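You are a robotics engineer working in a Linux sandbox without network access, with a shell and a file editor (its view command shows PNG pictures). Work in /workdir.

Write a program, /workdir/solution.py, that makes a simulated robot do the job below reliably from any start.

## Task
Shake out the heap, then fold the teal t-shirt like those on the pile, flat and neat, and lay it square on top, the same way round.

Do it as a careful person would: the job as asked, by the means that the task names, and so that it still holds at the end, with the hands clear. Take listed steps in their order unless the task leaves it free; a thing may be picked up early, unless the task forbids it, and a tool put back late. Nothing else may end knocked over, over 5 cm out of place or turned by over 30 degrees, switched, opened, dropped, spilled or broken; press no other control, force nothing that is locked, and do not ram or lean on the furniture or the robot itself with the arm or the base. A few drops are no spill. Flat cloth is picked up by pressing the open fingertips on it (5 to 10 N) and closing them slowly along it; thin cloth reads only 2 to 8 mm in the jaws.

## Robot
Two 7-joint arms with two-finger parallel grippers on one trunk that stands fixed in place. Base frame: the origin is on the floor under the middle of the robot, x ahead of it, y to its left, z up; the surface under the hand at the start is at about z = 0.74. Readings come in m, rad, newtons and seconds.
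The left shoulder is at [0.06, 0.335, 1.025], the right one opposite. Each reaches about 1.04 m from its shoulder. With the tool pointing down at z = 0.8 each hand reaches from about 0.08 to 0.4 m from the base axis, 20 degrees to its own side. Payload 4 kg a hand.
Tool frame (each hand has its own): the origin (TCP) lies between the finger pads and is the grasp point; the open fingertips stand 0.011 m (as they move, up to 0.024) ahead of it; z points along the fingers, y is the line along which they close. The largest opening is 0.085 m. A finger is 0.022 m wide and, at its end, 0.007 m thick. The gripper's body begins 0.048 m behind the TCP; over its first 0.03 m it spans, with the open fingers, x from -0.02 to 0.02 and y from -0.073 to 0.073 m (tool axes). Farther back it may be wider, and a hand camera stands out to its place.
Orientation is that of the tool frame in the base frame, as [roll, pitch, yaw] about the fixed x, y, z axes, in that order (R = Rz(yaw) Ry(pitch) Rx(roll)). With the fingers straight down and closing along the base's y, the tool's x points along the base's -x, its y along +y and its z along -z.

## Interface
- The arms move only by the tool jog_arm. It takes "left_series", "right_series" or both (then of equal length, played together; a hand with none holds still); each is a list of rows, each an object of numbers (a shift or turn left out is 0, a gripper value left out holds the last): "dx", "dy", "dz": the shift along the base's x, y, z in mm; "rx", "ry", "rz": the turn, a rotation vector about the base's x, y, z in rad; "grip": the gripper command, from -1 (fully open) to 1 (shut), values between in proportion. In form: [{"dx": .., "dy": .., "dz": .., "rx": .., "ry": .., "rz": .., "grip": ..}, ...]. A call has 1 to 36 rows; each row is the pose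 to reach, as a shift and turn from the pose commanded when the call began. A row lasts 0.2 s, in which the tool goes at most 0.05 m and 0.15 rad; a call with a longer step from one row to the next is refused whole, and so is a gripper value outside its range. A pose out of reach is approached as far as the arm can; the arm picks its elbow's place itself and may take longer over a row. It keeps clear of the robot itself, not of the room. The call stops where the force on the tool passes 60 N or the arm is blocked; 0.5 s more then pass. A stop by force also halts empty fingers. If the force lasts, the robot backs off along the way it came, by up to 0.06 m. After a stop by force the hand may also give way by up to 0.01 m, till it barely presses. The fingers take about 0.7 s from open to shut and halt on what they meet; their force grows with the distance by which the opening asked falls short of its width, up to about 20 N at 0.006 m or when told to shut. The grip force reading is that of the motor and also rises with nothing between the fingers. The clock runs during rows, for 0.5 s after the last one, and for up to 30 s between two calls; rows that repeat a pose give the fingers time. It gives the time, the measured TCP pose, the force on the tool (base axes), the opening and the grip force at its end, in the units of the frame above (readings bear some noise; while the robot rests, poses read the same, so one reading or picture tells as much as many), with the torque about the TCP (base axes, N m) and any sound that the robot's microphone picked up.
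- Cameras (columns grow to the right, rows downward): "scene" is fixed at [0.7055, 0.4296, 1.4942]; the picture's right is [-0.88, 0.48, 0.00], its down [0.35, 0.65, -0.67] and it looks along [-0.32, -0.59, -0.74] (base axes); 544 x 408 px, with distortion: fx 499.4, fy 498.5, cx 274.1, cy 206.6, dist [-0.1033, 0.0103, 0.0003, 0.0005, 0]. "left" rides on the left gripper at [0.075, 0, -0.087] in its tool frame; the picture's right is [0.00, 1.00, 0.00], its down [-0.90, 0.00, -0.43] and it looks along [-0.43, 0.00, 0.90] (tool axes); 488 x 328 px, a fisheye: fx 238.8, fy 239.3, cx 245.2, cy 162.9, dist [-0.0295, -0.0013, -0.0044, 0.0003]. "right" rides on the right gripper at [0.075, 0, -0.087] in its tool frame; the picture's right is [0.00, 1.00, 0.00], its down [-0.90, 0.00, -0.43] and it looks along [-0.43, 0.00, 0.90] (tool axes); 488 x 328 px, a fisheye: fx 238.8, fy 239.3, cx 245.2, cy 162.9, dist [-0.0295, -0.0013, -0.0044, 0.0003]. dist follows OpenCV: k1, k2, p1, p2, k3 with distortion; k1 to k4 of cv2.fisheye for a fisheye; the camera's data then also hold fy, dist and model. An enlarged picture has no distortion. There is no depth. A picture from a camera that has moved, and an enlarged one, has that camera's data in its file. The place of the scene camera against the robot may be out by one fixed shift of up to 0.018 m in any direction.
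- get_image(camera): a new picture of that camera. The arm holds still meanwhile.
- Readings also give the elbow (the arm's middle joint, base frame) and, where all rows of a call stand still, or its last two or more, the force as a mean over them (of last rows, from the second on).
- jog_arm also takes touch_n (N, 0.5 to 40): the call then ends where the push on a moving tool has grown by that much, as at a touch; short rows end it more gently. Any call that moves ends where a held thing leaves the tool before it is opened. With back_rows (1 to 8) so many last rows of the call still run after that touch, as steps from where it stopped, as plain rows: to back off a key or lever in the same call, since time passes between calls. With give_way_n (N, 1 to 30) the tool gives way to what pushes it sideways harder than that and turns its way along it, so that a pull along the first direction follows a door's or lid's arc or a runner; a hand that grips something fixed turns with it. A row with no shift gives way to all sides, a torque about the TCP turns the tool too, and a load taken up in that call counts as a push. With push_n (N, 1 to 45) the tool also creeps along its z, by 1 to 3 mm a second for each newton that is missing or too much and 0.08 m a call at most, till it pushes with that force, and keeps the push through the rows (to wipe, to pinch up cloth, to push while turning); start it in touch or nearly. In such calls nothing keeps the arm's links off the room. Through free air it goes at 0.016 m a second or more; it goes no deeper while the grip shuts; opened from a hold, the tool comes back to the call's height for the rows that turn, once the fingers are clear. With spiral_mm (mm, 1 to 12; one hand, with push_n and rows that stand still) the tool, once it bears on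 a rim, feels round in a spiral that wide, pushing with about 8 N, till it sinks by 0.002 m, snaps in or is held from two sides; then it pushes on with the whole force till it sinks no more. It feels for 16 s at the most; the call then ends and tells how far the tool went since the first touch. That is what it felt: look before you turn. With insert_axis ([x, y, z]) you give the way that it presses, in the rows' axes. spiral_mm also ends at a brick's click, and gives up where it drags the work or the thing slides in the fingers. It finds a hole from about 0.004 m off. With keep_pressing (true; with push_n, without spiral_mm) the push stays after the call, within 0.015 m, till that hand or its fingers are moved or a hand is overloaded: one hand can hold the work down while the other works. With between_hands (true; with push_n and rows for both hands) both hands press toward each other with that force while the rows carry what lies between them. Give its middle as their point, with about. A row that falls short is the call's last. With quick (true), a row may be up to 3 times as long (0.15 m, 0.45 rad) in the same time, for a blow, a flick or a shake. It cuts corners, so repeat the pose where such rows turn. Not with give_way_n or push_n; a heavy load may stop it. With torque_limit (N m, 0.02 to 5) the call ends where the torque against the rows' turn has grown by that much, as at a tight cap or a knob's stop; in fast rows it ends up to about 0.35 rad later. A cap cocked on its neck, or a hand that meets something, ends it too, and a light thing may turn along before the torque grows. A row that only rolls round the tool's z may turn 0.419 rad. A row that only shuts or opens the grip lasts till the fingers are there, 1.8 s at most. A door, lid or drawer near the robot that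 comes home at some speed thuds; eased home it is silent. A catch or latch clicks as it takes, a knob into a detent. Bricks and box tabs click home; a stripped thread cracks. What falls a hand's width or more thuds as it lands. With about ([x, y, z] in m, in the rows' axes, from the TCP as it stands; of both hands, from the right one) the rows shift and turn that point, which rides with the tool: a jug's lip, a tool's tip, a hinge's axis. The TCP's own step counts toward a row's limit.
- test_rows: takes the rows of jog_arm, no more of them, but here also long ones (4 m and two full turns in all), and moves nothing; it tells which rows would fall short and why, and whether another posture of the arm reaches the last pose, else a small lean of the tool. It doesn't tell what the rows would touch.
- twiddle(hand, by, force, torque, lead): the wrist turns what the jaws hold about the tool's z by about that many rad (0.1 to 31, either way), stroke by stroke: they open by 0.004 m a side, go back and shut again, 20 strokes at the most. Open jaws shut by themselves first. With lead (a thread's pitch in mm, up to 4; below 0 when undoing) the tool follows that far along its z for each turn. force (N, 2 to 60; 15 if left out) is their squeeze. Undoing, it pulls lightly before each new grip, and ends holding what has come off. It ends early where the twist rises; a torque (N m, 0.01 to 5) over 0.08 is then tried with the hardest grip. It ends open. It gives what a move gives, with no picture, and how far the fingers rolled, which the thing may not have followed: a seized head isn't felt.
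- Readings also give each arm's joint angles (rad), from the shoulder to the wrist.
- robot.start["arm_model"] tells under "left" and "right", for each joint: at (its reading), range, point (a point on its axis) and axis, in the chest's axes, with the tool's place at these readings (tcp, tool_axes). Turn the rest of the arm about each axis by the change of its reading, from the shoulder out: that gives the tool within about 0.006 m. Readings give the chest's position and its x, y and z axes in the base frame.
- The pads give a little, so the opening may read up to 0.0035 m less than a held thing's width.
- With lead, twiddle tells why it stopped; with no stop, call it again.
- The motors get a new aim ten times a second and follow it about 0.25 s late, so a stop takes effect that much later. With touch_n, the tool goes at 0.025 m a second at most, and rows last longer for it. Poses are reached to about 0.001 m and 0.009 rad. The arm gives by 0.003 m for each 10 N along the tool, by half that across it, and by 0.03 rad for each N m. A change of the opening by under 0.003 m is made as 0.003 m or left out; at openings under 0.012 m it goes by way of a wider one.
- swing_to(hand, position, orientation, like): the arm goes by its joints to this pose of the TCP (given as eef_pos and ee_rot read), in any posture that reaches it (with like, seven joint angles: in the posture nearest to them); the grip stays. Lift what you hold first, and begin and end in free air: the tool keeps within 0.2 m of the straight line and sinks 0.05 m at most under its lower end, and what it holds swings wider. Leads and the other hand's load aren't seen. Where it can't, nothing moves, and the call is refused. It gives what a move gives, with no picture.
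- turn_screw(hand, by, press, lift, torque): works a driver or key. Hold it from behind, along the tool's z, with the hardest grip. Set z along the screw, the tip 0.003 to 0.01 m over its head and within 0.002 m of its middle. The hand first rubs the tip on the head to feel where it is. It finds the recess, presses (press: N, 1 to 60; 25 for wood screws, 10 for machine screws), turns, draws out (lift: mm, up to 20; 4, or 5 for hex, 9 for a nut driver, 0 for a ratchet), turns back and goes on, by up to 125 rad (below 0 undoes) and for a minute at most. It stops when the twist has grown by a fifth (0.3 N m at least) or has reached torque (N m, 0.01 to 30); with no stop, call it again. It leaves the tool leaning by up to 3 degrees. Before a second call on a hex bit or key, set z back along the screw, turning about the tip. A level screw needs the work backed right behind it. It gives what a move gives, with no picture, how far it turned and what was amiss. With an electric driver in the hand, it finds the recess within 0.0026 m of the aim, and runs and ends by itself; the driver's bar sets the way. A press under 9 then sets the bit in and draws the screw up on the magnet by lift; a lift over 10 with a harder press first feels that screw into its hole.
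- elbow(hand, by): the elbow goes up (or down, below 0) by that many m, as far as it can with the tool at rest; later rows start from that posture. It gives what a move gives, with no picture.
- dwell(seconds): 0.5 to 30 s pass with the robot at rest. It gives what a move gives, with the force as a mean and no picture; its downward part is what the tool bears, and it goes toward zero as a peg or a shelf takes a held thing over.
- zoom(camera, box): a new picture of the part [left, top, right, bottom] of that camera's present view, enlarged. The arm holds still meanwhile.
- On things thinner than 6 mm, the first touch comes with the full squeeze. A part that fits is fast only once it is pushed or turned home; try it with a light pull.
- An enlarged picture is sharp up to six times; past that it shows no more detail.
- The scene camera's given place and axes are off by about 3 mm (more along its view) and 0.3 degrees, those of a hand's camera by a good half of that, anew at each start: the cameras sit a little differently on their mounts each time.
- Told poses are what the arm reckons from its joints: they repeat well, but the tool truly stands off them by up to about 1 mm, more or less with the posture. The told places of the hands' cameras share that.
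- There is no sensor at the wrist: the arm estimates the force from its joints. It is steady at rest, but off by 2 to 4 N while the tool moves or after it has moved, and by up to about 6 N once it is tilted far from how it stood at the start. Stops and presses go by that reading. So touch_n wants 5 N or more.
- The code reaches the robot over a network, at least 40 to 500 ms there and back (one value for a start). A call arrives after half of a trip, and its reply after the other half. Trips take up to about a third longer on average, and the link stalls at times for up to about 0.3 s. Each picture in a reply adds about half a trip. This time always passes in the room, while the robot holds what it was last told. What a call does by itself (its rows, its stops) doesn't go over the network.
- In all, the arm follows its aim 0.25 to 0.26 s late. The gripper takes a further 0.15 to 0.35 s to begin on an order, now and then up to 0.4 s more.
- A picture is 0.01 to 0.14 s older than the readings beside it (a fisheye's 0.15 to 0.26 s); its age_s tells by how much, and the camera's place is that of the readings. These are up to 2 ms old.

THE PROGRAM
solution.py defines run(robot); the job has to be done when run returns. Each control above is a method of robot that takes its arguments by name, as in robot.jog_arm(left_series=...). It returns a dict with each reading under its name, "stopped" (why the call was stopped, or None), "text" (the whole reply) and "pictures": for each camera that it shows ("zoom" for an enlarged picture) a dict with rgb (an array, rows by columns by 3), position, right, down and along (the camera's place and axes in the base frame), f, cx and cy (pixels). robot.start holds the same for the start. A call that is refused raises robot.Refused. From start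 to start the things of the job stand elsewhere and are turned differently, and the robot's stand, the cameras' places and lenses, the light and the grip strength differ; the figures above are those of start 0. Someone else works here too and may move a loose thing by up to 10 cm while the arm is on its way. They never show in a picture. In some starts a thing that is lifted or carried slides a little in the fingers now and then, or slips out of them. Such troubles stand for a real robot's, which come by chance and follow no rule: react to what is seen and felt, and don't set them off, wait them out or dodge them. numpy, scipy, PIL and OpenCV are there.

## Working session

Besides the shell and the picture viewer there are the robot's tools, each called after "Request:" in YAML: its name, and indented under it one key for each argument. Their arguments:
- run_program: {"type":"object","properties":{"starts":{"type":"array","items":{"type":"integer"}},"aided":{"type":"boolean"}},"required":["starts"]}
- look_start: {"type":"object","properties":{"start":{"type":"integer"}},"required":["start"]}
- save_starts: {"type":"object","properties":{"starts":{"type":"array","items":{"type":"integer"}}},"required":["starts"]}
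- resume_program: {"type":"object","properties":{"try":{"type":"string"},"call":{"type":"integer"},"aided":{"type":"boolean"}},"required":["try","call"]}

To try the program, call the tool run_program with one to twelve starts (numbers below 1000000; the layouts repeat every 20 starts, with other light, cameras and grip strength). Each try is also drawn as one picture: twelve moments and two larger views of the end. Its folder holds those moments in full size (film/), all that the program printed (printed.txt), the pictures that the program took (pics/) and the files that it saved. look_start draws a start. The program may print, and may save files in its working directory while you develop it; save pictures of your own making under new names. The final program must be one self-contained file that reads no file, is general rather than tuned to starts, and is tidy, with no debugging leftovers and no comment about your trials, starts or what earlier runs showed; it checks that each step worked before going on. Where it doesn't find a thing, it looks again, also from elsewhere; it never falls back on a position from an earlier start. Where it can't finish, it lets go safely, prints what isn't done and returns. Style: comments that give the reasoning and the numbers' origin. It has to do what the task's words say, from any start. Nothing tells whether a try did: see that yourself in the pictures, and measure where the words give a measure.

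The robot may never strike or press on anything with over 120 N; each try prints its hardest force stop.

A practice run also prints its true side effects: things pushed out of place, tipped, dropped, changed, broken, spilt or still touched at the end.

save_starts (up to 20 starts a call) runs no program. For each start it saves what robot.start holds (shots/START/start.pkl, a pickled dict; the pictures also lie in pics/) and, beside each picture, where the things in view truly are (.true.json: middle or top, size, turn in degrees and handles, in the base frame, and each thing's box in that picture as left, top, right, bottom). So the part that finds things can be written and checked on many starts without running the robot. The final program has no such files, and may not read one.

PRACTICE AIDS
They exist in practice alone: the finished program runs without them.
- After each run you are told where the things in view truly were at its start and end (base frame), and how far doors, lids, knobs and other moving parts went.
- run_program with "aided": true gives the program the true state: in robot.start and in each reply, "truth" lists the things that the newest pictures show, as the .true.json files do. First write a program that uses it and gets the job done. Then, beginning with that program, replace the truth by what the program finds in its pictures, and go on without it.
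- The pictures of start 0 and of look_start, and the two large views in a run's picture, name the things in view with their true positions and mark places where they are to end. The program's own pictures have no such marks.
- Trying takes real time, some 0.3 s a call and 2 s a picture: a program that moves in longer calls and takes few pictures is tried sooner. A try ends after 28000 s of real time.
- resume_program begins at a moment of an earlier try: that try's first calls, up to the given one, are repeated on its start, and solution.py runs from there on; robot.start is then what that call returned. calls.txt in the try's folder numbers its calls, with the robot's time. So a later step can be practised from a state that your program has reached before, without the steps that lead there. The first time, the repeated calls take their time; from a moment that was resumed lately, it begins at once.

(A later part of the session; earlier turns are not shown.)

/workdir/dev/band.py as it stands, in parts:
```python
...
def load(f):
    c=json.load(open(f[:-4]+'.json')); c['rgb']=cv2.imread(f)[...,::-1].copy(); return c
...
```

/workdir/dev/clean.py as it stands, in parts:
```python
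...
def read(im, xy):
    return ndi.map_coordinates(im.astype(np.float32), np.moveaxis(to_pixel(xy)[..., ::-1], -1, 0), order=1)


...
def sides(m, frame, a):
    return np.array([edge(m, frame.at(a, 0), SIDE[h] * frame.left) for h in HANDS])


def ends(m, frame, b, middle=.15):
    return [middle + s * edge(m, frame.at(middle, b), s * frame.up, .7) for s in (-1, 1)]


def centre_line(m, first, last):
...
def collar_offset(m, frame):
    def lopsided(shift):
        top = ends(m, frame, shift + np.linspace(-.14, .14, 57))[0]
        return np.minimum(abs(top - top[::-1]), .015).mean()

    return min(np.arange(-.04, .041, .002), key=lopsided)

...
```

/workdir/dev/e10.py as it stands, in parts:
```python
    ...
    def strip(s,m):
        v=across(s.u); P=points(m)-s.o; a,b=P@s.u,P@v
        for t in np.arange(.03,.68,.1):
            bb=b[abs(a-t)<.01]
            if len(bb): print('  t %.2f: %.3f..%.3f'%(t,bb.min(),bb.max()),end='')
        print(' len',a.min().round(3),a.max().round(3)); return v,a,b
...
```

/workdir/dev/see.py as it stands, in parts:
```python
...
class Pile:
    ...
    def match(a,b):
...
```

```bash
cd /workdir && cat > dev/piles.py <<'E'
import sys,glob,cv2,numpy as np,re
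run=sys.argv[1]; ims=[]
for d in sorted(glob.glob(f'runs/{run}_start*/'),key=lambda d:int(re.findall(r'start(\d+)',d)[0])):
    s=re.findall(r'start(\d+)',d)[0]; log=open(d+'log.txt').read()
    print('==',s,re.findall(r'variant.*',log))
    for l in log.split('\n'):
        if re.match(r'\s+(strip|packet|outline|on pile|start|over|widest)',l): print(l)
    t=re.findall(r'on pile.*\n(.*TRUE.*)',log)
    for x in t: print(x)
    for f in sorted(glob.glob(d+'pile*.png')):
        im=cv2.resize(cv2.imread(f),(390,390),interpolation=cv2.INTER_AREA); cv2.putText(im,s,(4,16),0,.6,(0,0,255),2); ims.append(im)
while len(ims)%4: ims.append(ims[0]*0)
cv2.imwrite('pics/t.png',np.vstack([np.hstack(ims[i:i+4]) for i in range(0,len(ims),4)]))
E
python3 dev/piles.py 023
```

```text
== 60 ["variant 60 {'LINE': 0.131, 'CUFF_LINE': 0.125}"]
   widest 100 -127 -20
   widest 405 129 -31
   strip -1 -4 [117,115,118,117,120,125,128,127,126,124,123] [120,120,121,120,119,114,117,121,126,129,130]
   over [43,38] [95,-95]
   packet -3 -3 111 6 1 2 [127,130,128,128,130,131,127] [128,128,129,129,131,129,126]
   start 329 0
   outline -126 240 [130,129,129,130,133,134,135,134] [129,132,139,150,155,160,167,168]
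   on pile -1 2 -1
   TRUE [[165,14],[158,-93],[129,-6],[115,99],[234,-14]] [[-118,128],[-119,-126],[202,-163],[214,118]] 0.818
== 62 ["variant 62 {'LINE': 0.138, 'CUFF_LINE': 0.13}"]
   widest 545 -136 -37
   widest 620 144 -32
   strip 2 2 [109,109,113,115,121,125,127,125,127,129,133] [111,113,115,115,117,123,127,129,129,129,129]
   over [31,52] [95,-95]
   packet 2 2 111 3 -1 2 [133,129,128,129,131,136,132] [130,128,129,131,130,128,127]
   start 329 0
   outline -130 228 [130,129,133,135,136,134,135,135] [131,131,134,138,143,151,152,148]
   on pile -4 -2 -4
== 64 ["variant 64 {'LINE': 0.138, 'CUFF_LINE': 0.118}"]
   widest 621 -137 -38
   widest 589 139 -35
   strip 1 0 [102,99,100,101,107,110,113,116,123,130,131] [99,100,103,106,106,113,118,121,122,125,126]
   over [45,40] [95,-95]
   packet 2 2 113 -2 -350 2 [119,121,122,127,131,131,129] [118,122,125,126,129,128,128]
   start 331 0
   outline -136 231 [131,131,128,130,133,134,134,135] [130,133,137,140,142,145,149,134]
   on pile -3 -1 -2
== 67 ["variant 67 {'LINE': 0.138, 'CUFF_LINE': 0.13}"]
   widest 533 -139 -33
   widest 422 133 -33
   strip -3 -4 [109,114,115,120,125,128,131,132,131,127,121] [115,116,115,116,121,126,126,127,129,129,128]
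   over [54,44] [95,-95]
   packet -6 -7 88 9 -3 2 [139,136,132,130,128,122,125] [140,138,132,130,128,124,124]
   start 306 0
   outline -114 238 [141,139,140,141,141,144,143,139] [130,128,131,136,142,145,146,144]
   on pile 0 16 167
== 68 ["variant 68 {'LINE': 0.138, 'CUFF_LINE': 0.13}"]
   widest 87 -148 -4
   widest 167 226 71
   widest 415 147 -19
   strip -2 -4 [119,121,127,136,142,144,144,142,140,138,130] [130,131,131,131,129,127,133,137,139,143,145]
   over [43,42] [95,-105]
   packet -5 -5 74 -2 -5 2 [149,148,146,146,144,140,135] [148,148,148,146,143,141,139]
   start 292 0
   outline -114 253 [131,142,144,145,145,147,148,142] [131,150,154,158,159,161,169,167]
   on pile 9 5 3
   TRUE [[213,57],[208,-67],[162,-46],[67,129],[241,24]] [[-83,139],[-79,-143],[230,-142],[219,124]] 0.833
== 70 ["variant 70 {'LINE': 0.131, 'CUFF_LINE': 0.125}"]
   widest 430 -134 -27
   widest 462 131 -31
   strip 2 4 [115,116,115,117,118,120,123,128,126,127,128] [110,113,113,116,123,127,128,127,127,125,124]
   over [34,33] [95,-95]
   packet 5 4 122 3 672 2 [131,130,128,127,129,130,124] [131,130,130,127,129,128,124]
   start 340 7
   outline -140 228 [131,130,127,131,133,134,136,134] [132,130,135,139,141,141,135,132]
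   on pile -3 2 1
== 71 ["variant 71 {'LINE': 0.138, 'CUFF_LINE': 0.118, 'END_LEAST': 0.085}"]
   widest 79 -127 -13
   widest 62 122 -18
   strip -3 -2 [125,125,126,124,121,121,123,126,130,135,135] [125,126,126,125,125,122,126,127,129,132,134]
   over [44,38] [100,-100]
   packet -3 -3 107 -6 4 2 [132,134,134,136,136,136,136] [134,133,133,135,137,137,135]
   start 325 6
   outline -133 243 [131,129,130,134,137,136,134,133] [138,146,149,155,159,166,167,169]
   on pile 1 -13 -2
   TRUE [[161,30],[151,-109],[173,-15],[100,75],[232,-19]] [[-130,-122],[200,-171],[214,117],[-111,123]] 0.818
== 72 ["variant 72 {'LINE': 0.131, 'CUFF_LINE': 0.125}"]
   widest 97 -128 -19
   widest 100 126 -21
   strip 1 -14 [129,128,123,122,121,122,123,122,123,122,121] [126,127,126,125,124,117,120,121,122,123,124]
   over [49,37] [104,-101]
   packet 2 -127 95 6 -1 2 [133,133,134,135,133,130,126] [134,134,135,135,134,135,141]
   start 313 14
   outline -114 242 [134,141,145,151,158,162,162,169] [129,128,127,129,132,131,133,133]
   on pile 6 7 1
   TRUE [[206,53],[185,-58],[121,62],[101,102],[232,12]] [[-98,-134],[195,-129],[200,163],[-107,126]] 0.822
== 74 ["variant 74 {'LINE': 0.138, 'CUFF_LINE': 0.118, 'FOLD_SIDE': 0.028}"]
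   widest 653 -143 -35
   widest 641 157 -20
   strip 624 0 [99,100,102,101,101,102,100,107,123,135,142] [96,96,99,102,102,105,113,120,124,129,132]
   over [60,36] [95,-95]
   packet -4 -7 105 7 -5 2 [123,120,118,129,136,142,145] [116,120,125,129,132,134,133]
   start 323 0
   outline -121 231 [131,129,134,140,145,153,158,162] [132,130,131,131,134,134,134,133]
   on pile -5 18 4
   TRUE [[189,78],[183,-49],[130,29],[46,92],[209,40]] [[-114,113],[-105,-115],[173,-140],[197,160]] 0.823
== 75 ["variant 75 {'LINE': 0.138, 'CUFF_LINE': 0.118}"]
   widest 597 -145 -29
   widest 167 121 -24
   strip 279 -8 [106,110,114,117,121,125,129,132,134,136,138] [111,113,113,112,114,122,126,131,137,139,141]
   over [44,29] [95,-95]
   packet 69 2 113 -7 2 2 [139,135,137,138,140,140,140] [138,134,138,139,139,139,137]
   start 331 0
   outline -137 238 [138,134,132,129,133,135,134,134] [134,143,153,153,152,158,162,163]
   on pile 3 -6 -2
   TRUE [[152,10],[137,-89],[63,-96],[75,33],[224,-29]] [[-111,136],[-127,-137],[194,-161],[221,103]] 0.822
== 78 ["variant 78 {'LINE': 0.131, 'CUFF_LINE': 0.125, 'END_LEAST': 0.088}"]
   widest 541 -127 -39
   widest 328 120 -37
   strip 4 0 [105,104,106,110,113,116,119,119,120,120,121] [106,106,107,105,110,115,117,120,122,123,121]
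   over [28,31] [88,-88]
   packet 3 1 123 11 4 2 [118,120,120,120,122,122,121] [120,120,119,121,121,119,117]
   start 341 1
   outline -139 227 [130,129,128,129,131,132,133,131] [129,128,127,133,138,146,151,152]
   on pile -2 2 -398
== 79 ["variant 79 {'LINE': 0.138, 'CUFF_LINE': 0.13, 'FOLD_SIDE': 0.028}"]
   widest 490 -131 -39
   widest 536 133 -40
   strip -2 -4 [108,108,111,114,120,121,123,122,126,129,127] [109,110,111,109,117,120,122,125,125,126,127]
   over [37,36] [95,-95]
   packet -4 -6 105 3 481 2 [129,126,125,128,128,127,126] [128,126,127,126,127,127,126]
   start 323 0
   outline -122 234 [132,131,129,130,133,138,141,141] [130,133,142,148,149,152,159,143]
   on pile 2 -5 -1
```

View /workdir/pics/t.png

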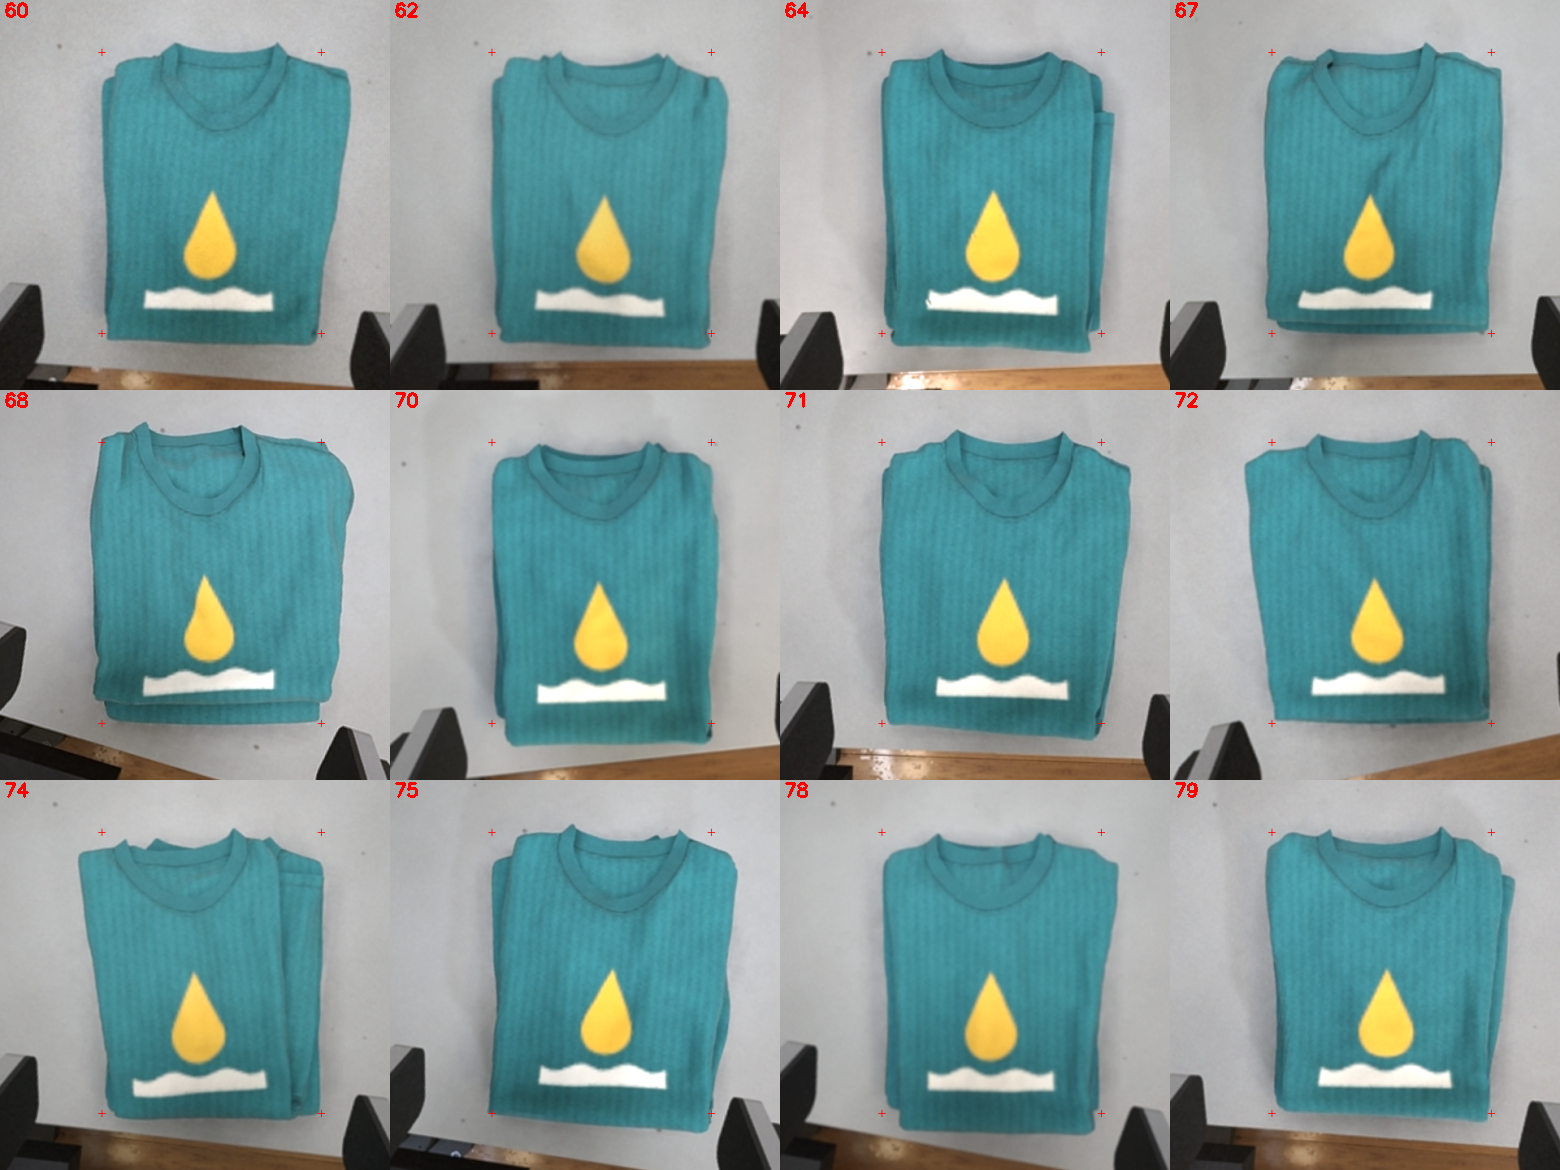

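```bash
cd /workdir && cat > dev/folds.py <<'E'
import sys,glob,cv2,numpy as np,re
run=sys.argv[1]; starts=sys.argv[2].split(','); rows=[]
for s in starts:
    d=f'runs/{run}_start{s}/'; ims=[]
    log=open(d+'log.txt').read()
    h=[int(x) for x in re.findall(r'fold_side@(\d+)',log)]; ov=[int(x) for x in re.findall(r'(?:fold_over|lay_on_pile)@(\d+)',log)]
    for n,(y0,y1) in [(h[0],(30,330))]+[(x,(110,330)) for x in ov[:2]]:
        im=cv2.imread(d+'look%03d.png'%n)[40:440,y0+40:y1+80 if y0==30 else y1]
        cv2.putText(im:=np.ascontiguousarray(im),f'{s}/{n}',(2,12),0,.45,(0,0,255)); ims.append(im)
    rows.append(np.hstack(ims)); print(s,*[l.strip() for l in log.split('\n') if re.match(r'\s+(flat|flap)',l)][-3:])
while len(rows)%2: rows.append(rows[0]*0)
cv2.imwrite('pics/t.png',np.vstack([np.hstack(rows[i:i+2]) for i in range(0,len(rows),2)]))
E
python3 dev/folds.py 023 60,71,72,75,67,68
```

```text
60 flat -3 -12 [34,16,6,11,9,25,41] [688,687,673,669,663,656,652] [230,227] [293,304] flap 79 162 flap 81 150
71 flat -4 -6 [31,17,5,7,2,21,41] [677,677,668,656,644,636,630] [229,226] [298,307] flap 58 173 flap 79 155
72 flat -21 -22 [38,18,6,12,14,28,42] [677,677,675,675,675,677,679] [233,226] [324,311] flap 63 172 flap 87 177
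75 flat 1 -18 [31,14,7,11,4,26,45] [670,671,674,676,677,680,682] [235,235] [297,277] flap 74 141 flap 70 137
67 flat -3 -20 [32,16,5,10,11,31,49] [670,665,663,658,647,640,636] [229,231] [277,279] flap 83 128 flap 80 93
68 flat -6 -12 [32,15,4,7,0,23,42] [682,669,662,651,642,631,630] [227,229] [238,292] flap 70 146 flap 80 52
```

View /workdir/pics/t.png

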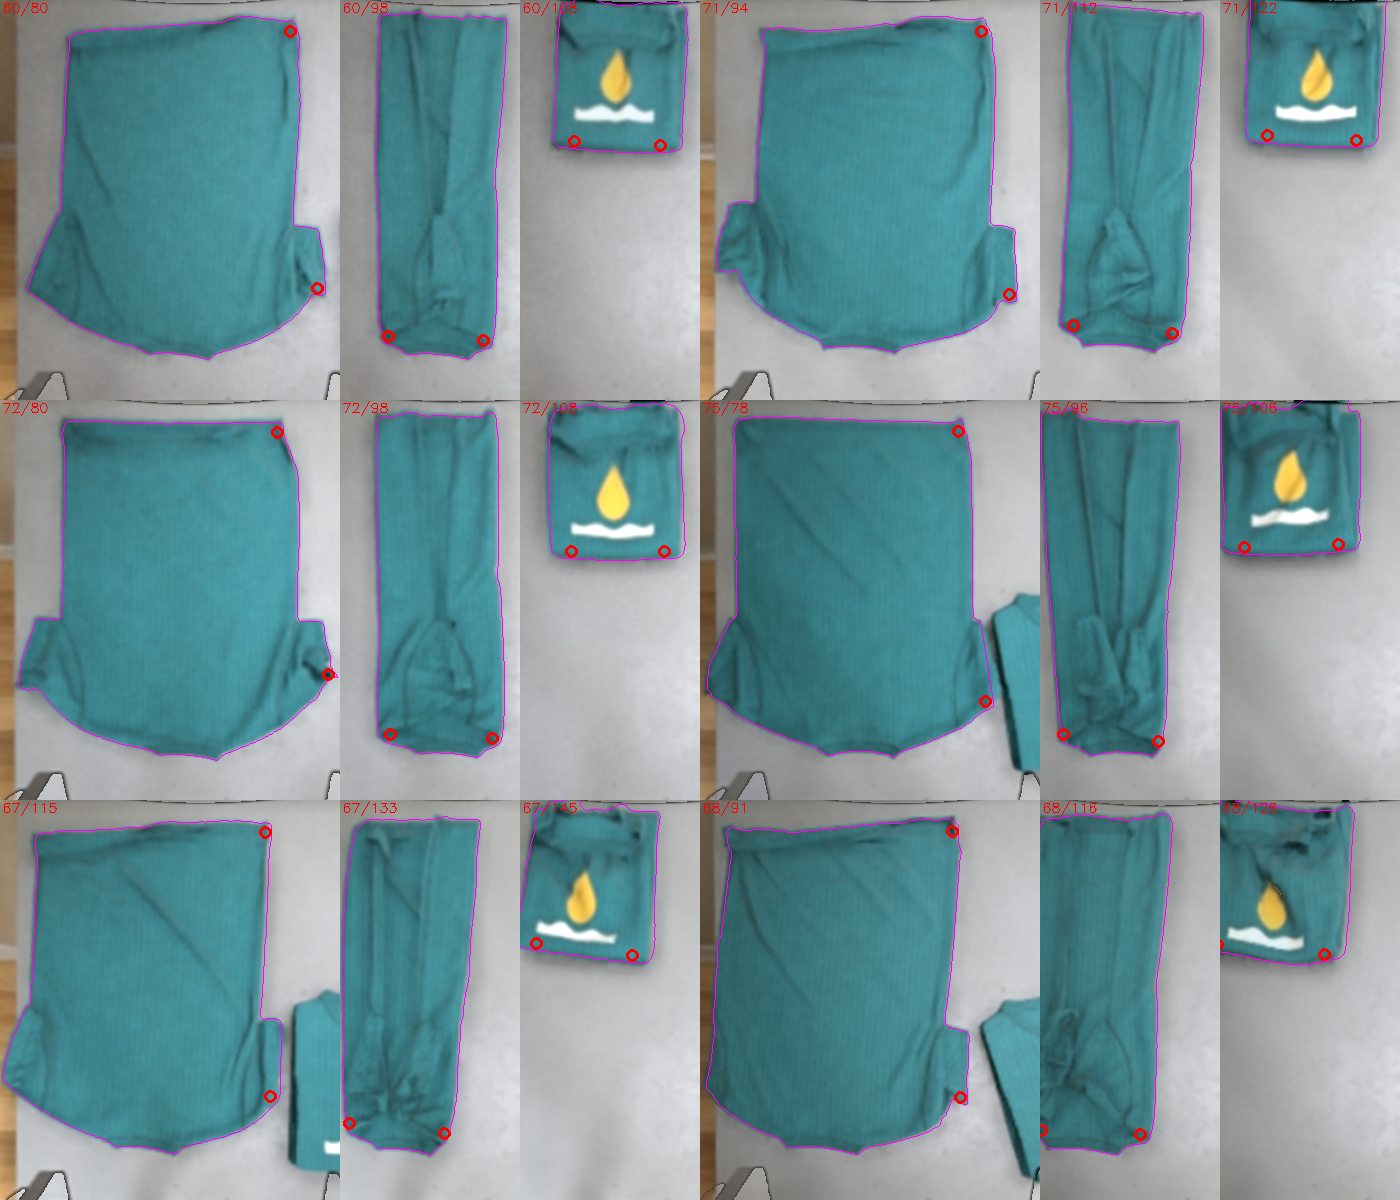

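```bash
cd /workdir && cp pics/t.png pics/t1.png; python3 dev/folds.py 023 62,64,70,74,78,79; cp pics/t.png pics/t2.png
```

```text
62 flat 337 4 [39,21,16,20,10,17,35] [684,684,683,683,683,682,682] [242,241] [289,282] flap 76 135 flap 78 134
64 flat 262 -6 [33,17,11,15,6,18,38] [686,688,686,686,685,683,681] [239,239] [299,268] flap 80 129 flap 72 161
70 flat 272 0 [37,17,10,20,12,17,37] [680,679,679,679,677,678,676] [237,237] [289,272] flap 83 129 flap 75 147
74 flat -1 4 [40,18,16,17,9,16,33] [687,686,686,685,684,683,684] [240,240] [298,302] flap 85 158 flap 77 161
78 flat 3 -4 [29,14,7,12,8,16,39] [669,668,669,670,671,672,673] [235,235] [286,301] flap 87 158 flap 85 142
79 flat -2 -4 [36,18,17,19,5,19,39] [685,683,683,681,681,681,681] [237,237] [276,270] flap 76 123 flap 78 127
```

View /workdir/pics/t2.png

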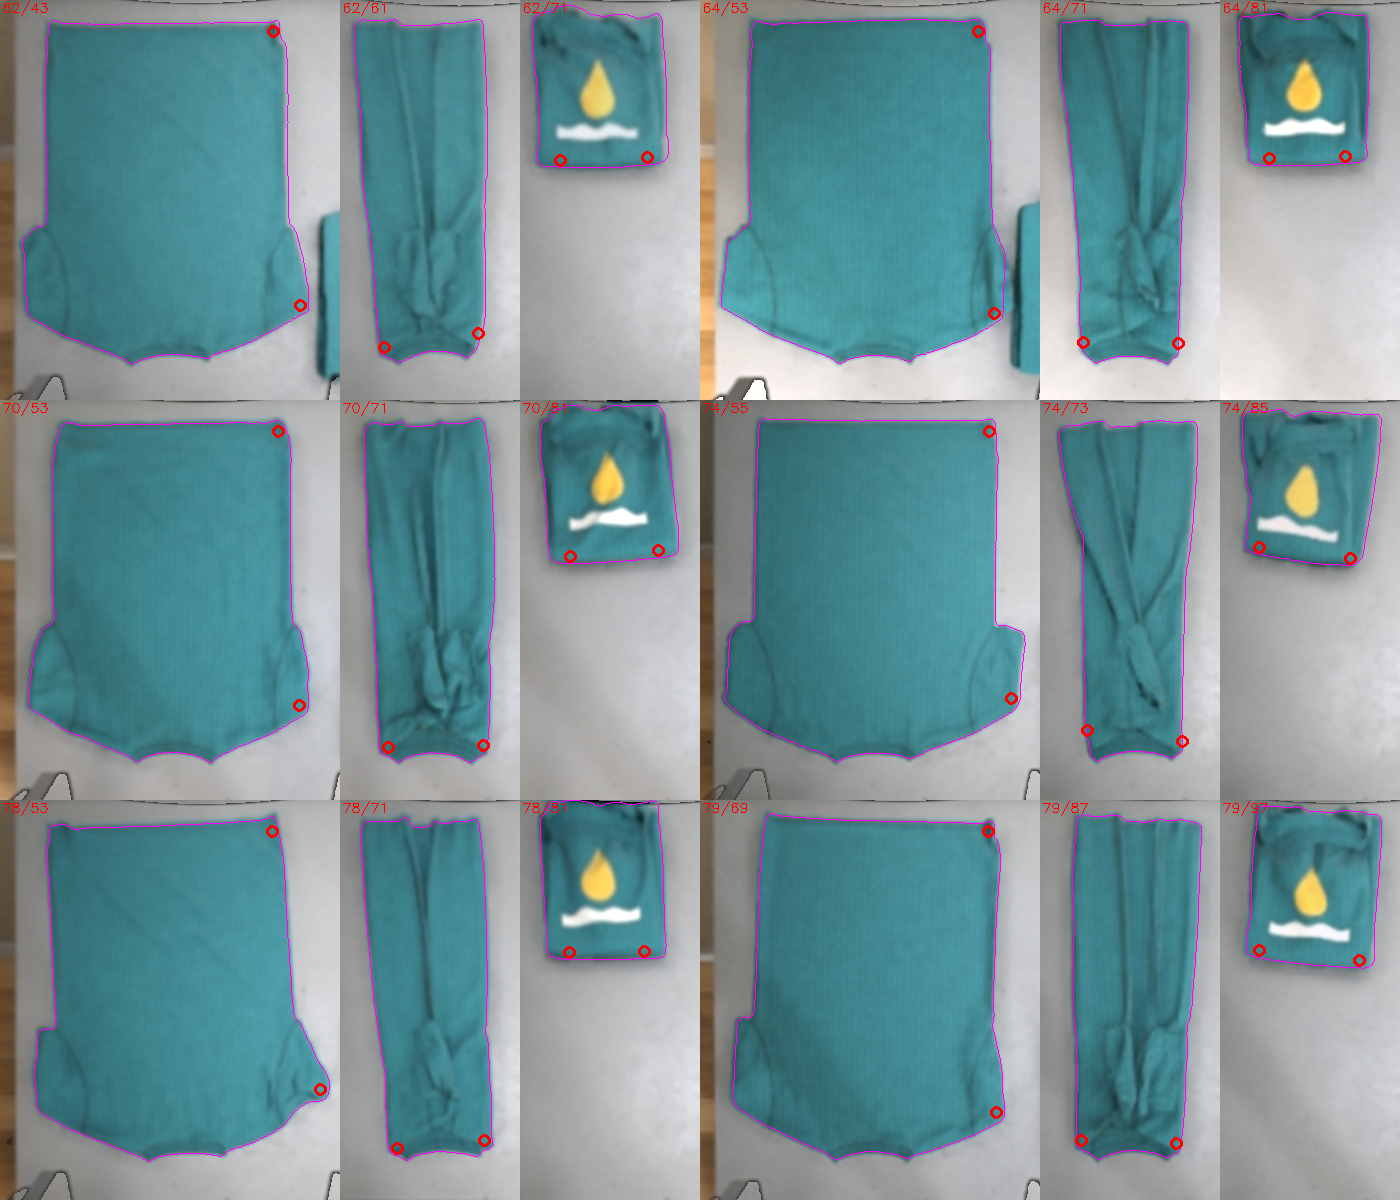

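```bash
cd /workdir && python3 - <<'E'
import glob,cv2,numpy as np,re,json
ims=[];ims2=[]
for s in 60,71,72,75,67,68:
    d=f'runs/023_start{s}/'; log=open(d+'log.txt').read()
    n=int(re.findall(r'lay_from_hem@(\d+)',log)[-1]); k=int(re.findall(r'hang_by@(\d+)',log)[-1])
    for nn,L in (n,ims),(k,ims2):
        im=cv2.imread(d+'look%03d.png'%nn)
        T=json.load(open([x for x in sorted(glob.glob(d+'truth*.json')) if x<=d+'truth%03d.json'%nn][-1]))
        for p,c in zip(T['own_corners']+[T['neck']],[(0,255,255),(0,255,255),(255,0,0),(255,0,0),(255,255,255)]): cv2.drawMarker(im,(int((.36-p[1])/.002),int((1.1-p[0])/.002)),c,cv2.MARKER_TILTED_CROSS,8,1)
        im=np.ascontiguousarray(im[60:460,70:335] if L is ims else cv2.resize(im[40:460,60:420],(265,309))); cv2.putText(im,f'{s}/{nn}',(2,12),0,.45,(0,0,255)); L.append(im)
    i=log.index('== turn_over'); print(s); print('\n'.join(l[:150] for l in log[i:].split('== fold_side')[0].split('\n') if re.search('pinch|hang|span|stretch|lay_away|TRUE',l) and 'swing' not in l))
cv2.imwrite('pics/t.png',np.vstack([np.hstack(ims2),np.hstack(ims)]))
E
```

```text
60
   TRUE [[847,65],[383,41],[412,-230],[864,-184],[617,-194]] 0.43
68 jog_a pinch<_pinch t=276/2443 l[835,50,768] w2.8 F2 q0.1,0.5 r[402,38,768] w4.0 F-1 q0.4,0.2 
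69 jog_a pinch<_pinch t=277/2461 l[835,50,769] w24.8 F1 q0.1,0.5 r[402,38,768] w4.0 F-1 q0.4,0.2 
70 jog_a pinch<_pinch t=286/2573 l[835,50,767] w4.0 F1 q0.1,0.5 r[402,38,768] w4.0 F-1 q0.4,0.2 
71 jog_a hang<lay_from_hem t=290/2629 l[779,88,1454] w3.2 F-0 q0.1,-0.1 r[779,-348,1455] w4.0 F1 q-0.7,0.5 
72 jog_a stretch<_stretch t=291/2648 l[779,102,1454] w2.8 F0 q0.1,-0.1 r[779,-363,1454] w4.0 F0 q-0.7,0.5 ["stopped in row 5 (left hand): the force on
  span 0.449
73 jog_a lay_away<lay_from_hem t=298/2721 l[271,111,1442] w2.0 F1 q-0.5,1.2 r[271,-370,1443] w4.0 F2 q-2.2,1.0 
74 jog_a lay_away<lay_from_hem t=303/2782 l[875,92,826] w2.0 F2 q0.5,0.0 r[875,-353,826] w4.0 F-0 q-0.2,0.4 
75 jog_a lay_away<lay_from_hem t=306/2808 l[935,93,769] w30.0 F2 q0.4,-0.0 r[935,-353,770] w29.6 F-1 q-0.1,0.3 
   TRUE [[905,73],[958,-350],[439,-417],[425,124],[310,-128]] 0.89
71
   TRUE [[861,66],[395,36],[419,-218],[854,-180],[616,-204]] 0.42
82 jog_a pinch<_pinch t=329/3018 l[852,51,769] w2.7 F2 q0.1,0.5 r[416,40,768] w3.4 F1 q0.4,0.2 
83 jog_a pinch<_pinch t=330/3033 l[853,51,769] w24.3 F1 q0.1,0.5 r[416,40,768] w3.4 F1 q0.4,0.2 
84 jog_a pinch<_pinch t=335/3069 l[852,50,768] w1.9 F2 q0.1,0.5 r[416,40,768] w3.4 F1 q0.4,0.2 
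85 jog_a hang<lay_from_hem t=339/3114 l[779,92,1452] w1.9 F-2 q0.1,-0.1 r[779,-350,1455] w3.4 F-2 q-0.7,0.5 
86 jog_a stretch<_stretch t=341/3128 l[777,113,1453] w1.9 F-0 q-0.0,-0.1 r[777,-370,1456] w3.4 F-2 q-0.7,0.6 ["stopped in row 8 (right hand): the forc
  span 0.468
87 jog_a lay_away<lay_from_hem t=348/3186 l[271,121,1441] w1.9 F-0 q-0.6,1.2 r[271,-381,1442] w3.4 F-3 q-2.2,1.0 
88 jog_a lay_away<lay_from_hem t=352/3225 l[876,100,829] w1.9 F0 q0.4,0.1 r[876,-362,827] w3.4 F1 q-0.2,0.4 
89 jog_a lay_away<lay_from_hem t=355/3253 l[935,105,768] w30.0 F3 q0.4,-0.0 r[934,-366,768] w30.4 F1 q-0.1,0.4 
   TRUE [[908,83],[950,-336],[413,-390],[474,161],[324,-104]] 0.88
72
   TRUE [[856,60],[394,39],[414,-206],[850,-170],[633,-241]] 0.43
68 jog_a pinch<_pinch t=282/2544 l[854,49,768] w2.7 F2 q0.1,0.5 r[416,38,769] w3.5 F-0 q0.4,0.2 
69 jog_a pinch<_pinch t=283/2573 l[854,49,768] w24.8 F2 q0.1,0.4 r[416,38,769] w3.5 F-0 q0.4,0.2 
70 jog_a pinch<_pinch t=293/2730 l[854,48,767] w2.4 F3 q0.1,0.5 r[416,38,769] w3.5 F-0 q0.4,0.2 
71 jog_a hang<lay_from_hem t=298/2782 l[780,91,1453] w2.4 F-0 q0.1,-0.1 r[780,-350,1454] w3.5 F-6 q-0.7,0.5 
72 jog_a stretch<_stretch t=299/2800 l[778,107,1453] w2.4 F0 q0.0,-0.1 r[778,-366,1454] w3.2 F-6 q-0.7,0.6 ["stopped in row 6 (left hand): the force o
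  span 0.458
73 jog_a lay_away<lay_from_hem t=306/2879 l[270,116,1442] w2.4 F0 q-2.1,0.5 r[271,-376,1442] w2.7 F-3 q-2.2,1.0 
74 jog_a lay_away<lay_from_hem t=312/2930 l[875,96,826] w2.4 F0 q0.4,-0.2 r[876,-357,828] w2.7 F-2 q-0.2,0.4 
75 jog_a lay_away<lay_from_hem t=315/2956 l[935,99,769] w30.5 F1 q0.3,-0.2 r[935,-358,768] w29.7 F1 q-0.1,0.4 
   TRUE [[972,82],[966,-337],[464,-443],[439,157],[309,-146]] 0.92
75
   TRUE [[848,52],[385,94],[388,-197],[875,-227],[574,-212]] 0.44
68 jog_a pinch<_pinch t=280/2662 l[840,32,769] w3.2 F2 q0.1,0.5 r[397,76,768] w3.2 F0 q0.5,0.0 
69 jog_a hang<lay_from_hem t=284/2718 l[779,142,1454] w3.2 F1 q-0.1,0.0 r[779,-310,1455] w3.2 F1 q-0.6,0.4 
70 jog_a stretch<_stretch t=286/2740 l[778,161,1455] w3.2 F0 q-0.2,0.1 r[777,-328,1457] w3.6 F1 q-0.7,0.5 ["stopped in row 8 (left hand): the force on
  span 0.473
71 jog_a lay_away<lay_from_hem t=292/2808 l[273,169,1440] w3.2 F-1 q-2.2,0.7 r[271,-338,1441] w3.2 F-2 q-2.2,0.9 
72 jog_a lay_away<lay_from_hem t=297/2861 l[874,149,830] w3.2 F1 q0.3,-0.0 r[876,-319,828] w3.2 F3 q-0.1,0.3 
73 jog_a lay_away<lay_from_hem t=300/2894 l[937,155,768] w30.4 F3 q0.3,-0.0 r[935,-322,768] w30.0 F5 q-0.0,0.3 
   TRUE [[979,134],[978,-306],[473,-364],[435,218],[313,-97]] 0.93
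67
   TRUE [[830,44],[365,54],[466,-209],[858,-250],[579,-169]] 0.44
103 jog_a pinch<_pinch t=415/3426 l[831,25,768] w2.8 F1 q0.2,0.5 r[375,36,768] w3.6 F1 q0.4,0.0 
104 jog_a pinch<_pinch t=417/3440 l[832,27,769] w24.4 F1 q0.2,0.5 r[375,36,768] w3.6 F0 q0.4,0.0 
105 jog_a pinch<_pinch t=426/3512 l[831,25,768] w2.0 F3 q0.2,0.5 r[375,36,768] w3.6 F1 q0.4,0.0 
106 jog_a hang<lay_from_hem t=431/3546 l[779,146,1452] w2.0 F-2 q-0.1,0.0 r[778,-314,1455] w3.2 F2 q-0.7,0.4 
107 jog_a stretch<_stretch t=433/3559 l[778,168,1452] w2.0 F-2 q-0.2,0.1 r[777,-336,1456] w3.6 F2 q-0.7,0.4 ["stopped in row 8 (right hand): the force
  span 0.489
108 jog_a lay_away<lay_from_hem t=440/3607 l[272,177,1441] w2.0 F-1 q-2.2,0.7 r[271,-347,1441] w3.2 F1 q-2.1,0.8 
109 jog_a lay_away<lay_from_hem t=445/3644 l[876,156,830] w2.0 F-0 q0.3,0.0 r[876,-328,828] w3.2 F2 q-0.1,0.2 
110 jog_a lay_away<lay_from_hem t=449/3668 l[936,162,769] w30.0 F3 q0.3,0.0 r[936,-330,766] w30.4 F3 q-0.1,0.2 
   TRUE [[907,142],[972,-313],[457,-285],[446,199],[323,-63]] 0.86
68
   TRUE [[788,42],[328,41],[418,-174],[863,-156],[578,-170]] 0.44
79 jog_a pinch<_pinch t=314/2842 l[788,35,769] w2.3 F0 q0.2,0.6 r[342,28,768] w2.7 F0 q0.4,-0.0 
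80 jog_a pinch<_pinch t=316/2863 l[789,35,769] w25.6 F-2 q0.2,0.6 r[342,28,768] w24.8 F1 q0.4,-0.0 
81 jog_a pinch<_pinch t=326/2976 l[787,33,768] w4.0 F4 q0.2,0.6 r[344,29,767] w3.6 F3 q0.4,-0.0 
82 jog_a hang<lay_from_hem t=330/3025 l[780,151,1453] w3.6 F-4 q-0.1,0.0 r[777,-293,1453] w3.2 F-0 q-0.7,0.2 
83 jog_a stretch<_stretch t=332/3042 l[779,170,1453] w3.6 F-3 q-0.2,0.1 r[775,-310,1454] w3.6 F1 q-0.7,0.2 ["stopped in row 8 (right hand): the force 
  span 0.465
84 jog_a lay_away<lay_from_hem t=339/3093 l[273,179,1441] w3.6 F-1 q-2.2,0.7 r[272,-322,1441] w3.2 F1 q-1.9,0.6 
85 jog_a lay_away<lay_from_hem t=344/3136 l[875,159,830] w3.6 F-3 q0.3,0.0 r[875,-302,827] w3.6 F-1 q-0.1,-0.1 
86 jog_a lay_away<lay_from_hem t=347/3158 l[936,164,769] w29.6 F3 q0.3,0.0 r[936,-303,769] w29.6 F0 q-0.1,-0.0 
   TRUE [[921,161],[956,-287],[423,-300],[503,176],[324,-26]] 0.85
```

View /workdir/pics/t.png

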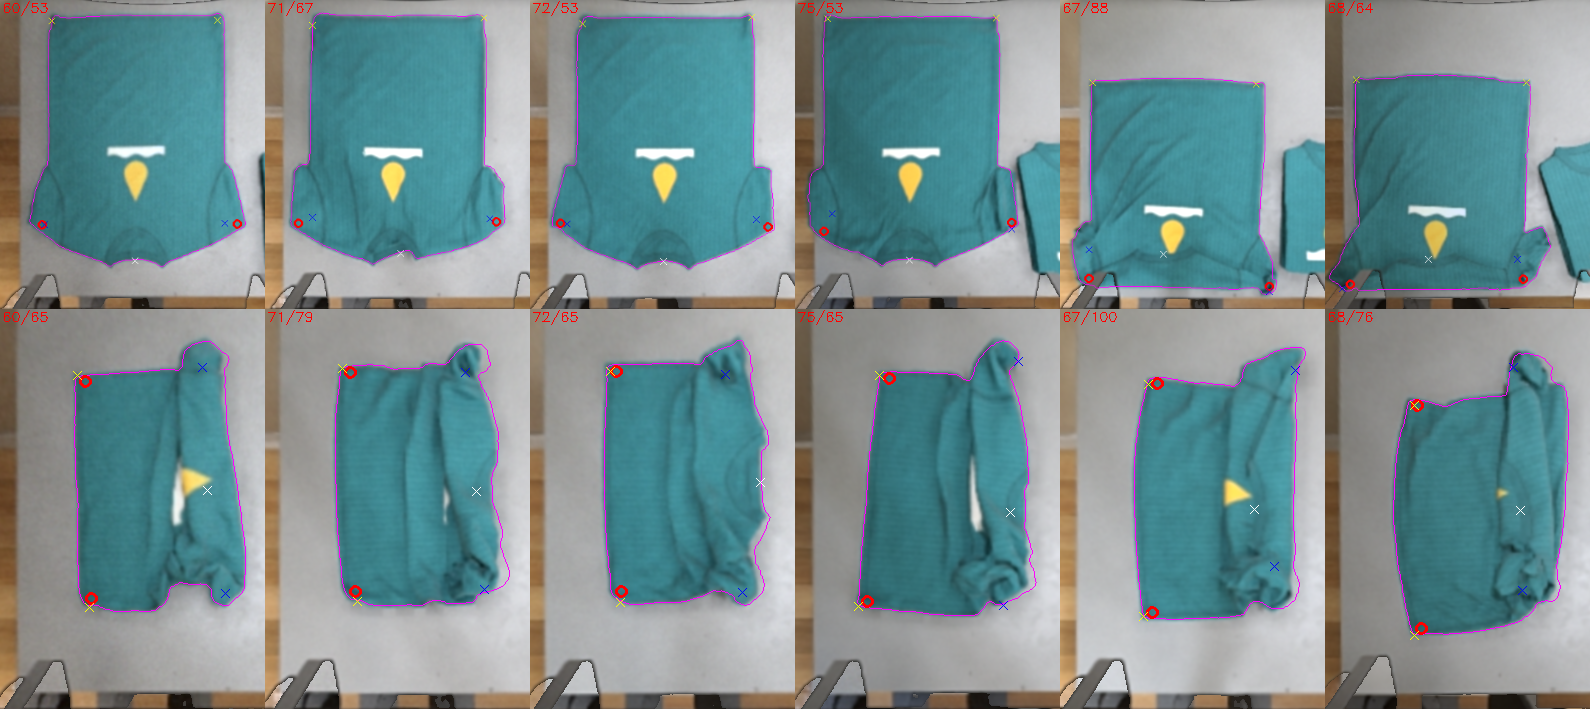

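```bash
cd /workdir && cat > dev/flats.py <<'E'
import sys,glob,re
exec(open('/workdir/dev/clean.py').read())
for run in sys.argv[1:]:
  for d in sorted(glob.glob(f'runs/{run}_start*/')):
    log=open(d+'log.txt').read(); story=log.strip().split('\n')[-1]; ev=re.findall(r'(\w+)@(\d+)',story)
    for i,(name,n) in enumerate(ev):
        if i and ev[i-1][0]=='lay_from_hem' and name in('fold_side','hang_by'):
            try: m=np.load(d+'mask%03d.npz'%int(n))['m']
            except: continue
            f=centre_line(m,.06,.38); top,hem=ends(m,f,np.linspace(-.15,.15,31)); sh=ends(m,f,np.array([.21,-.21]),.2)[0]; hm=ends(m,f,np.linspace(-.19,.19,9))[1]
            w=sides(m,f,np.linspace(.1,.6,21)); k=lambda x:np.round(np.array(x)*1e3).astype(int)
            print(d[5:-1].ljust(12),n.rjust(3),name.ljust(9),'T' if i>1 and ev[i-2][0]=='turn_over' else ' ','yaw %4.1f'%f.yaw,'off',k(collar_offset(m,f)),'top',k(top.max()),'sh',k(sh),'hem',k(hm.min()),k(np.ptp(hm)),'w',k(w.min(1)),k(w.max(1)),'y',k(f.drop))
E
python3 dev/flats.py 020 021 023
```

```text
Traceback (most recent call last):
  File "/workdir/dev/flats.py", line 5, in <module>
    log=open(d+'log.txt').read(); story=log.strip().split('\n')[-1]; ev=re.findall(r'(\w+)@(\d+)',story)
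        ~~~~^^^^^^^^^^^^^
FileNotFoundError: [Errno 2] No such file or directory: 'runs/020_start12/log.txt'
```

```bash
cd /workdir && ls runs | cut -d_ -f1 | uniq -c | tr '\n' ' '; python3 dev/flats.py 019 021 023
```

```text
      1 002       1 003       3 004       1 005       1 006       8 007       1 008       1 009       1 010       1 011       1 012       1 013       1 014      12 015      12 016      12 018       1 019       2 020      12 021      12 023 Traceback (most recent call last):
  File "/workdir/dev/flats.py", line 5, in <module>
    log=open(d+'log.txt').read(); story=log.strip().split('\n')[-1]; ev=re.findall(r'(\w+)@(\d+)',story)
        ~~~~^^^^^^^^^^^^^
FileNotFoundError: [Errno 2] No such file or directory: 'runs/019_start7/log.txt'
```

```bash
cd /workdir && python3 dev/flats.py 018 021 023
```

```text
018_start10   53 fold_side   yaw  2.3 off -2 top 45 sh [73 68] hem 680 5 w [236 231] [296 286] y [ 295 -137]
018_start12   53 hang_by     yaw  1.0 off 8 top 38 sh [57 63] hem 681 5 w [238 239] [286 289] y [ 291 -135]
018_start14   53 fold_side   yaw  1.9 off 10 top 40 sh [58 65] hem 678 8 w [239 239] [300 276] y [ 299 -134]
018_start15   65 hang_by     yaw -1.2 off 0 top 38 sh [54 64] hem 677 7 w [240 239] [293 284] y [296 -78]
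018_start19   53 fold_side   yaw -1.3 off 4 top 37 sh [58 67] hem 687 5 w [240 240] [301 303] y [ 291 -118]
018_start2    55 fold_side   yaw  0.8 off 10 top 39 sh [56 64] hem 673 4 w [241 239] [300 281] y [ 305 -117]
018_start22   53 fold_side   yaw -0.8 off -2 top 39 sh [57 68] hem 678 8 w [238 238] [287 296] y [293 -99]
018_start30   55 fold_side   yaw  0.4 off 6 top 38 sh [67 63] hem 683 8 w [237 238] [291 293] y [ 300 -110]
018_start34   55 fold_side   yaw  2.0 off 14 top 39 sh [61 65] hem 677 5 w [235 236] [292 281] y [ 296 -129]
018_start39   53 fold_side   yaw -0.3 off 2 top 39 sh [70 68] hem 686 5 w [241 240] [298 295] y [ 292 -127]
018_start5    67 fold_side   yaw  2.0 off 10 top 43 sh [59 64] hem 678 6 w [237 236] [300 263] y [ 294 -134]
018_start9    53 fold_side   yaw  0.2 off -14 top 47 sh [71 60] hem 678 5 w [239 238] [294 289] y [293 -96]
021_start10   53 fold_side   yaw  2.0 off -14 top 42 sh [67 52] hem 678 7 w [237 237] [294 287] y [ 291 -140]
021_start11   55 hang_by     yaw  1.7 off 14 top 40 sh [57 64] hem 683 2 w [237 237] [297 290] y [ 295 -138]
021_start11   82 hang_by   T yaw -2.1 off -6 top 45 sh [71 60] hem 533 43 w [0 0] [294 289] y [ 427 -108]
021_start12   53 hang_by     yaw  0.0 off 2 top 36 sh [54 60] hem 669 2 w [238 239] [278 283] y [ 300 -132]
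021_start12   80 hang_by   T yaw -3.1 off -10 top 39 sh [66 63] hem 552 51 w [  0 205] [297 311] y [ 400 -117]
021_start14   53 fold_side   yaw  0.3 off -8 top 39 sh [61 62] hem 682 4 w [238 238] [294 287] y [ 288 -128]
021_start15   67 hang_by     yaw -0.8 off 10 top 41 sh [59 66] hem 682 7 w [238 238] [295 280] y [290 -85]
021_start15   94 hang_by   T yaw -3.8 off -8 top 45 sh [111  57] hem 536 46 w [0 0] [272 290] y [414 -54]
021_start17   91 fold_side   yaw  2.7 off 6 top 42 sh [59 63] hem 681 2 w [239 239] [309 290] y [ 288 -156]
021_start2    53 fold_side   yaw -0.2 off -4 top 35 sh [58 61] hem 675 7 w [239 240] [294 297] y [ 299 -101]
021_start4    53 fold_side   yaw -0.2 off 6 top 39 sh [50 56] hem 662 9 w [239 239] [290 279] y [ 308 -113]
021_start8    53 hang_by     yaw -0.9 off 2 top 39 sh [54 66] hem 677 9 w [239 237] [273 292] y [293 -53]
021_start8    80 hang_by   T yaw -1.1 off -12 top 53 sh [119  73] hem 521 31 w [0 0] [262 268] y [446 -50]
023_start60   53 hang_by     yaw -0.1 off 2 top 38 sh [57 63] hem 677 6 w [238 239] [289 296] y [ 296 -128]
023_start60   80 fold_side T yaw -2.6 off -12 top 41 sh [66 67] hem 646 43 w [230 227] [293 304] y [ 304 -120]
023_start62   43 fold_side   yaw  0.3 off 4 top 39 sh [59 67] hem 682 2 w [242 241] [289 282] y [ 292 -116]
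023_start64   53 fold_side   yaw  0.3 off -6 top 38 sh [62 56] hem 679 9 w [239 239] [299 268] y [ 294 -122]
023_start67   52 hang_by     yaw  2.8 off 4 top 21 sh [44 88] hem 581 86 w [187 175] [254 249] y [ 254 -103]
023_start67  115 fold_side T yaw -3.1 off -20 top 49 sh [80 56] hem 633 39 w [229 231] [277 279] y [318 -54]
023_start68   52 hang_by     yaw  3.2 off -28 top 15 sh [ 58 152] hem 579 68 w [189 152] [257 265] y [239 -68]
023_start68   91 fold_side T yaw -5.7 off -12 top 42 sh [82 56] hem 628 58 w [227 229] [238 292] y [319 -12]
023_start70   53 fold_side   yaw  0.3 off 0 top 37 sh [63 65] hem 676 5 w [237 237] [289 272] y [ 295 -126]
023_start71   67 hang_by     yaw -1.0 off 22 top 40 sh [58 59] hem 677 5 w [236 237] [286 295] y [ 300 -113]
023_start71   94 fold_side T yaw -4.4 off -6 top 41 sh [76 51] hem 631 49 w [229 226] [298 307] y [321 -97]
023_start72   53 hang_by     yaw -0.3 off 4 top 36 sh [53 61] hem 683 2 w [239 240] [306 299] y [ 289 -125]
023_start72   80 fold_side T yaw -0.0 off -22 top 42 sh [70 72] hem 675 4 w [233 226] [324 311] y [ 299 -140]
023_start74   55 fold_side   yaw -1.1 off 4 top 40 sh [58 65] hem 683 5 w [240 240] [298 302] y [ 296 -123]
023_start75   53 hang_by     yaw -0.3 off 4 top 38 sh [56 66] hem 673 6 w [237 236] [278 291] y [298 -73]
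023_start75   78 fold_side T yaw  0.7 off -18 top 45 sh [72 57] hem 668 15 w [235 235] [297 277] y [306 -93]
023_start78   53 fold_side   yaw  3.4 off -4 top 39 sh [67 61] hem 668 12 w [235 235] [286 301] y [ 301 -145]
023_start79   42 hang_by     yaw  1.5 off -22 top 6 sh [200 200] hem 544 99 w [138 153] [248 248] y [ 243 -135]
023_start79   69 fold_side   yaw -2.5 off -4 top 39 sh [64 60] hem 681 4 w [237 237] [276 270] y [ 298 -114]
```

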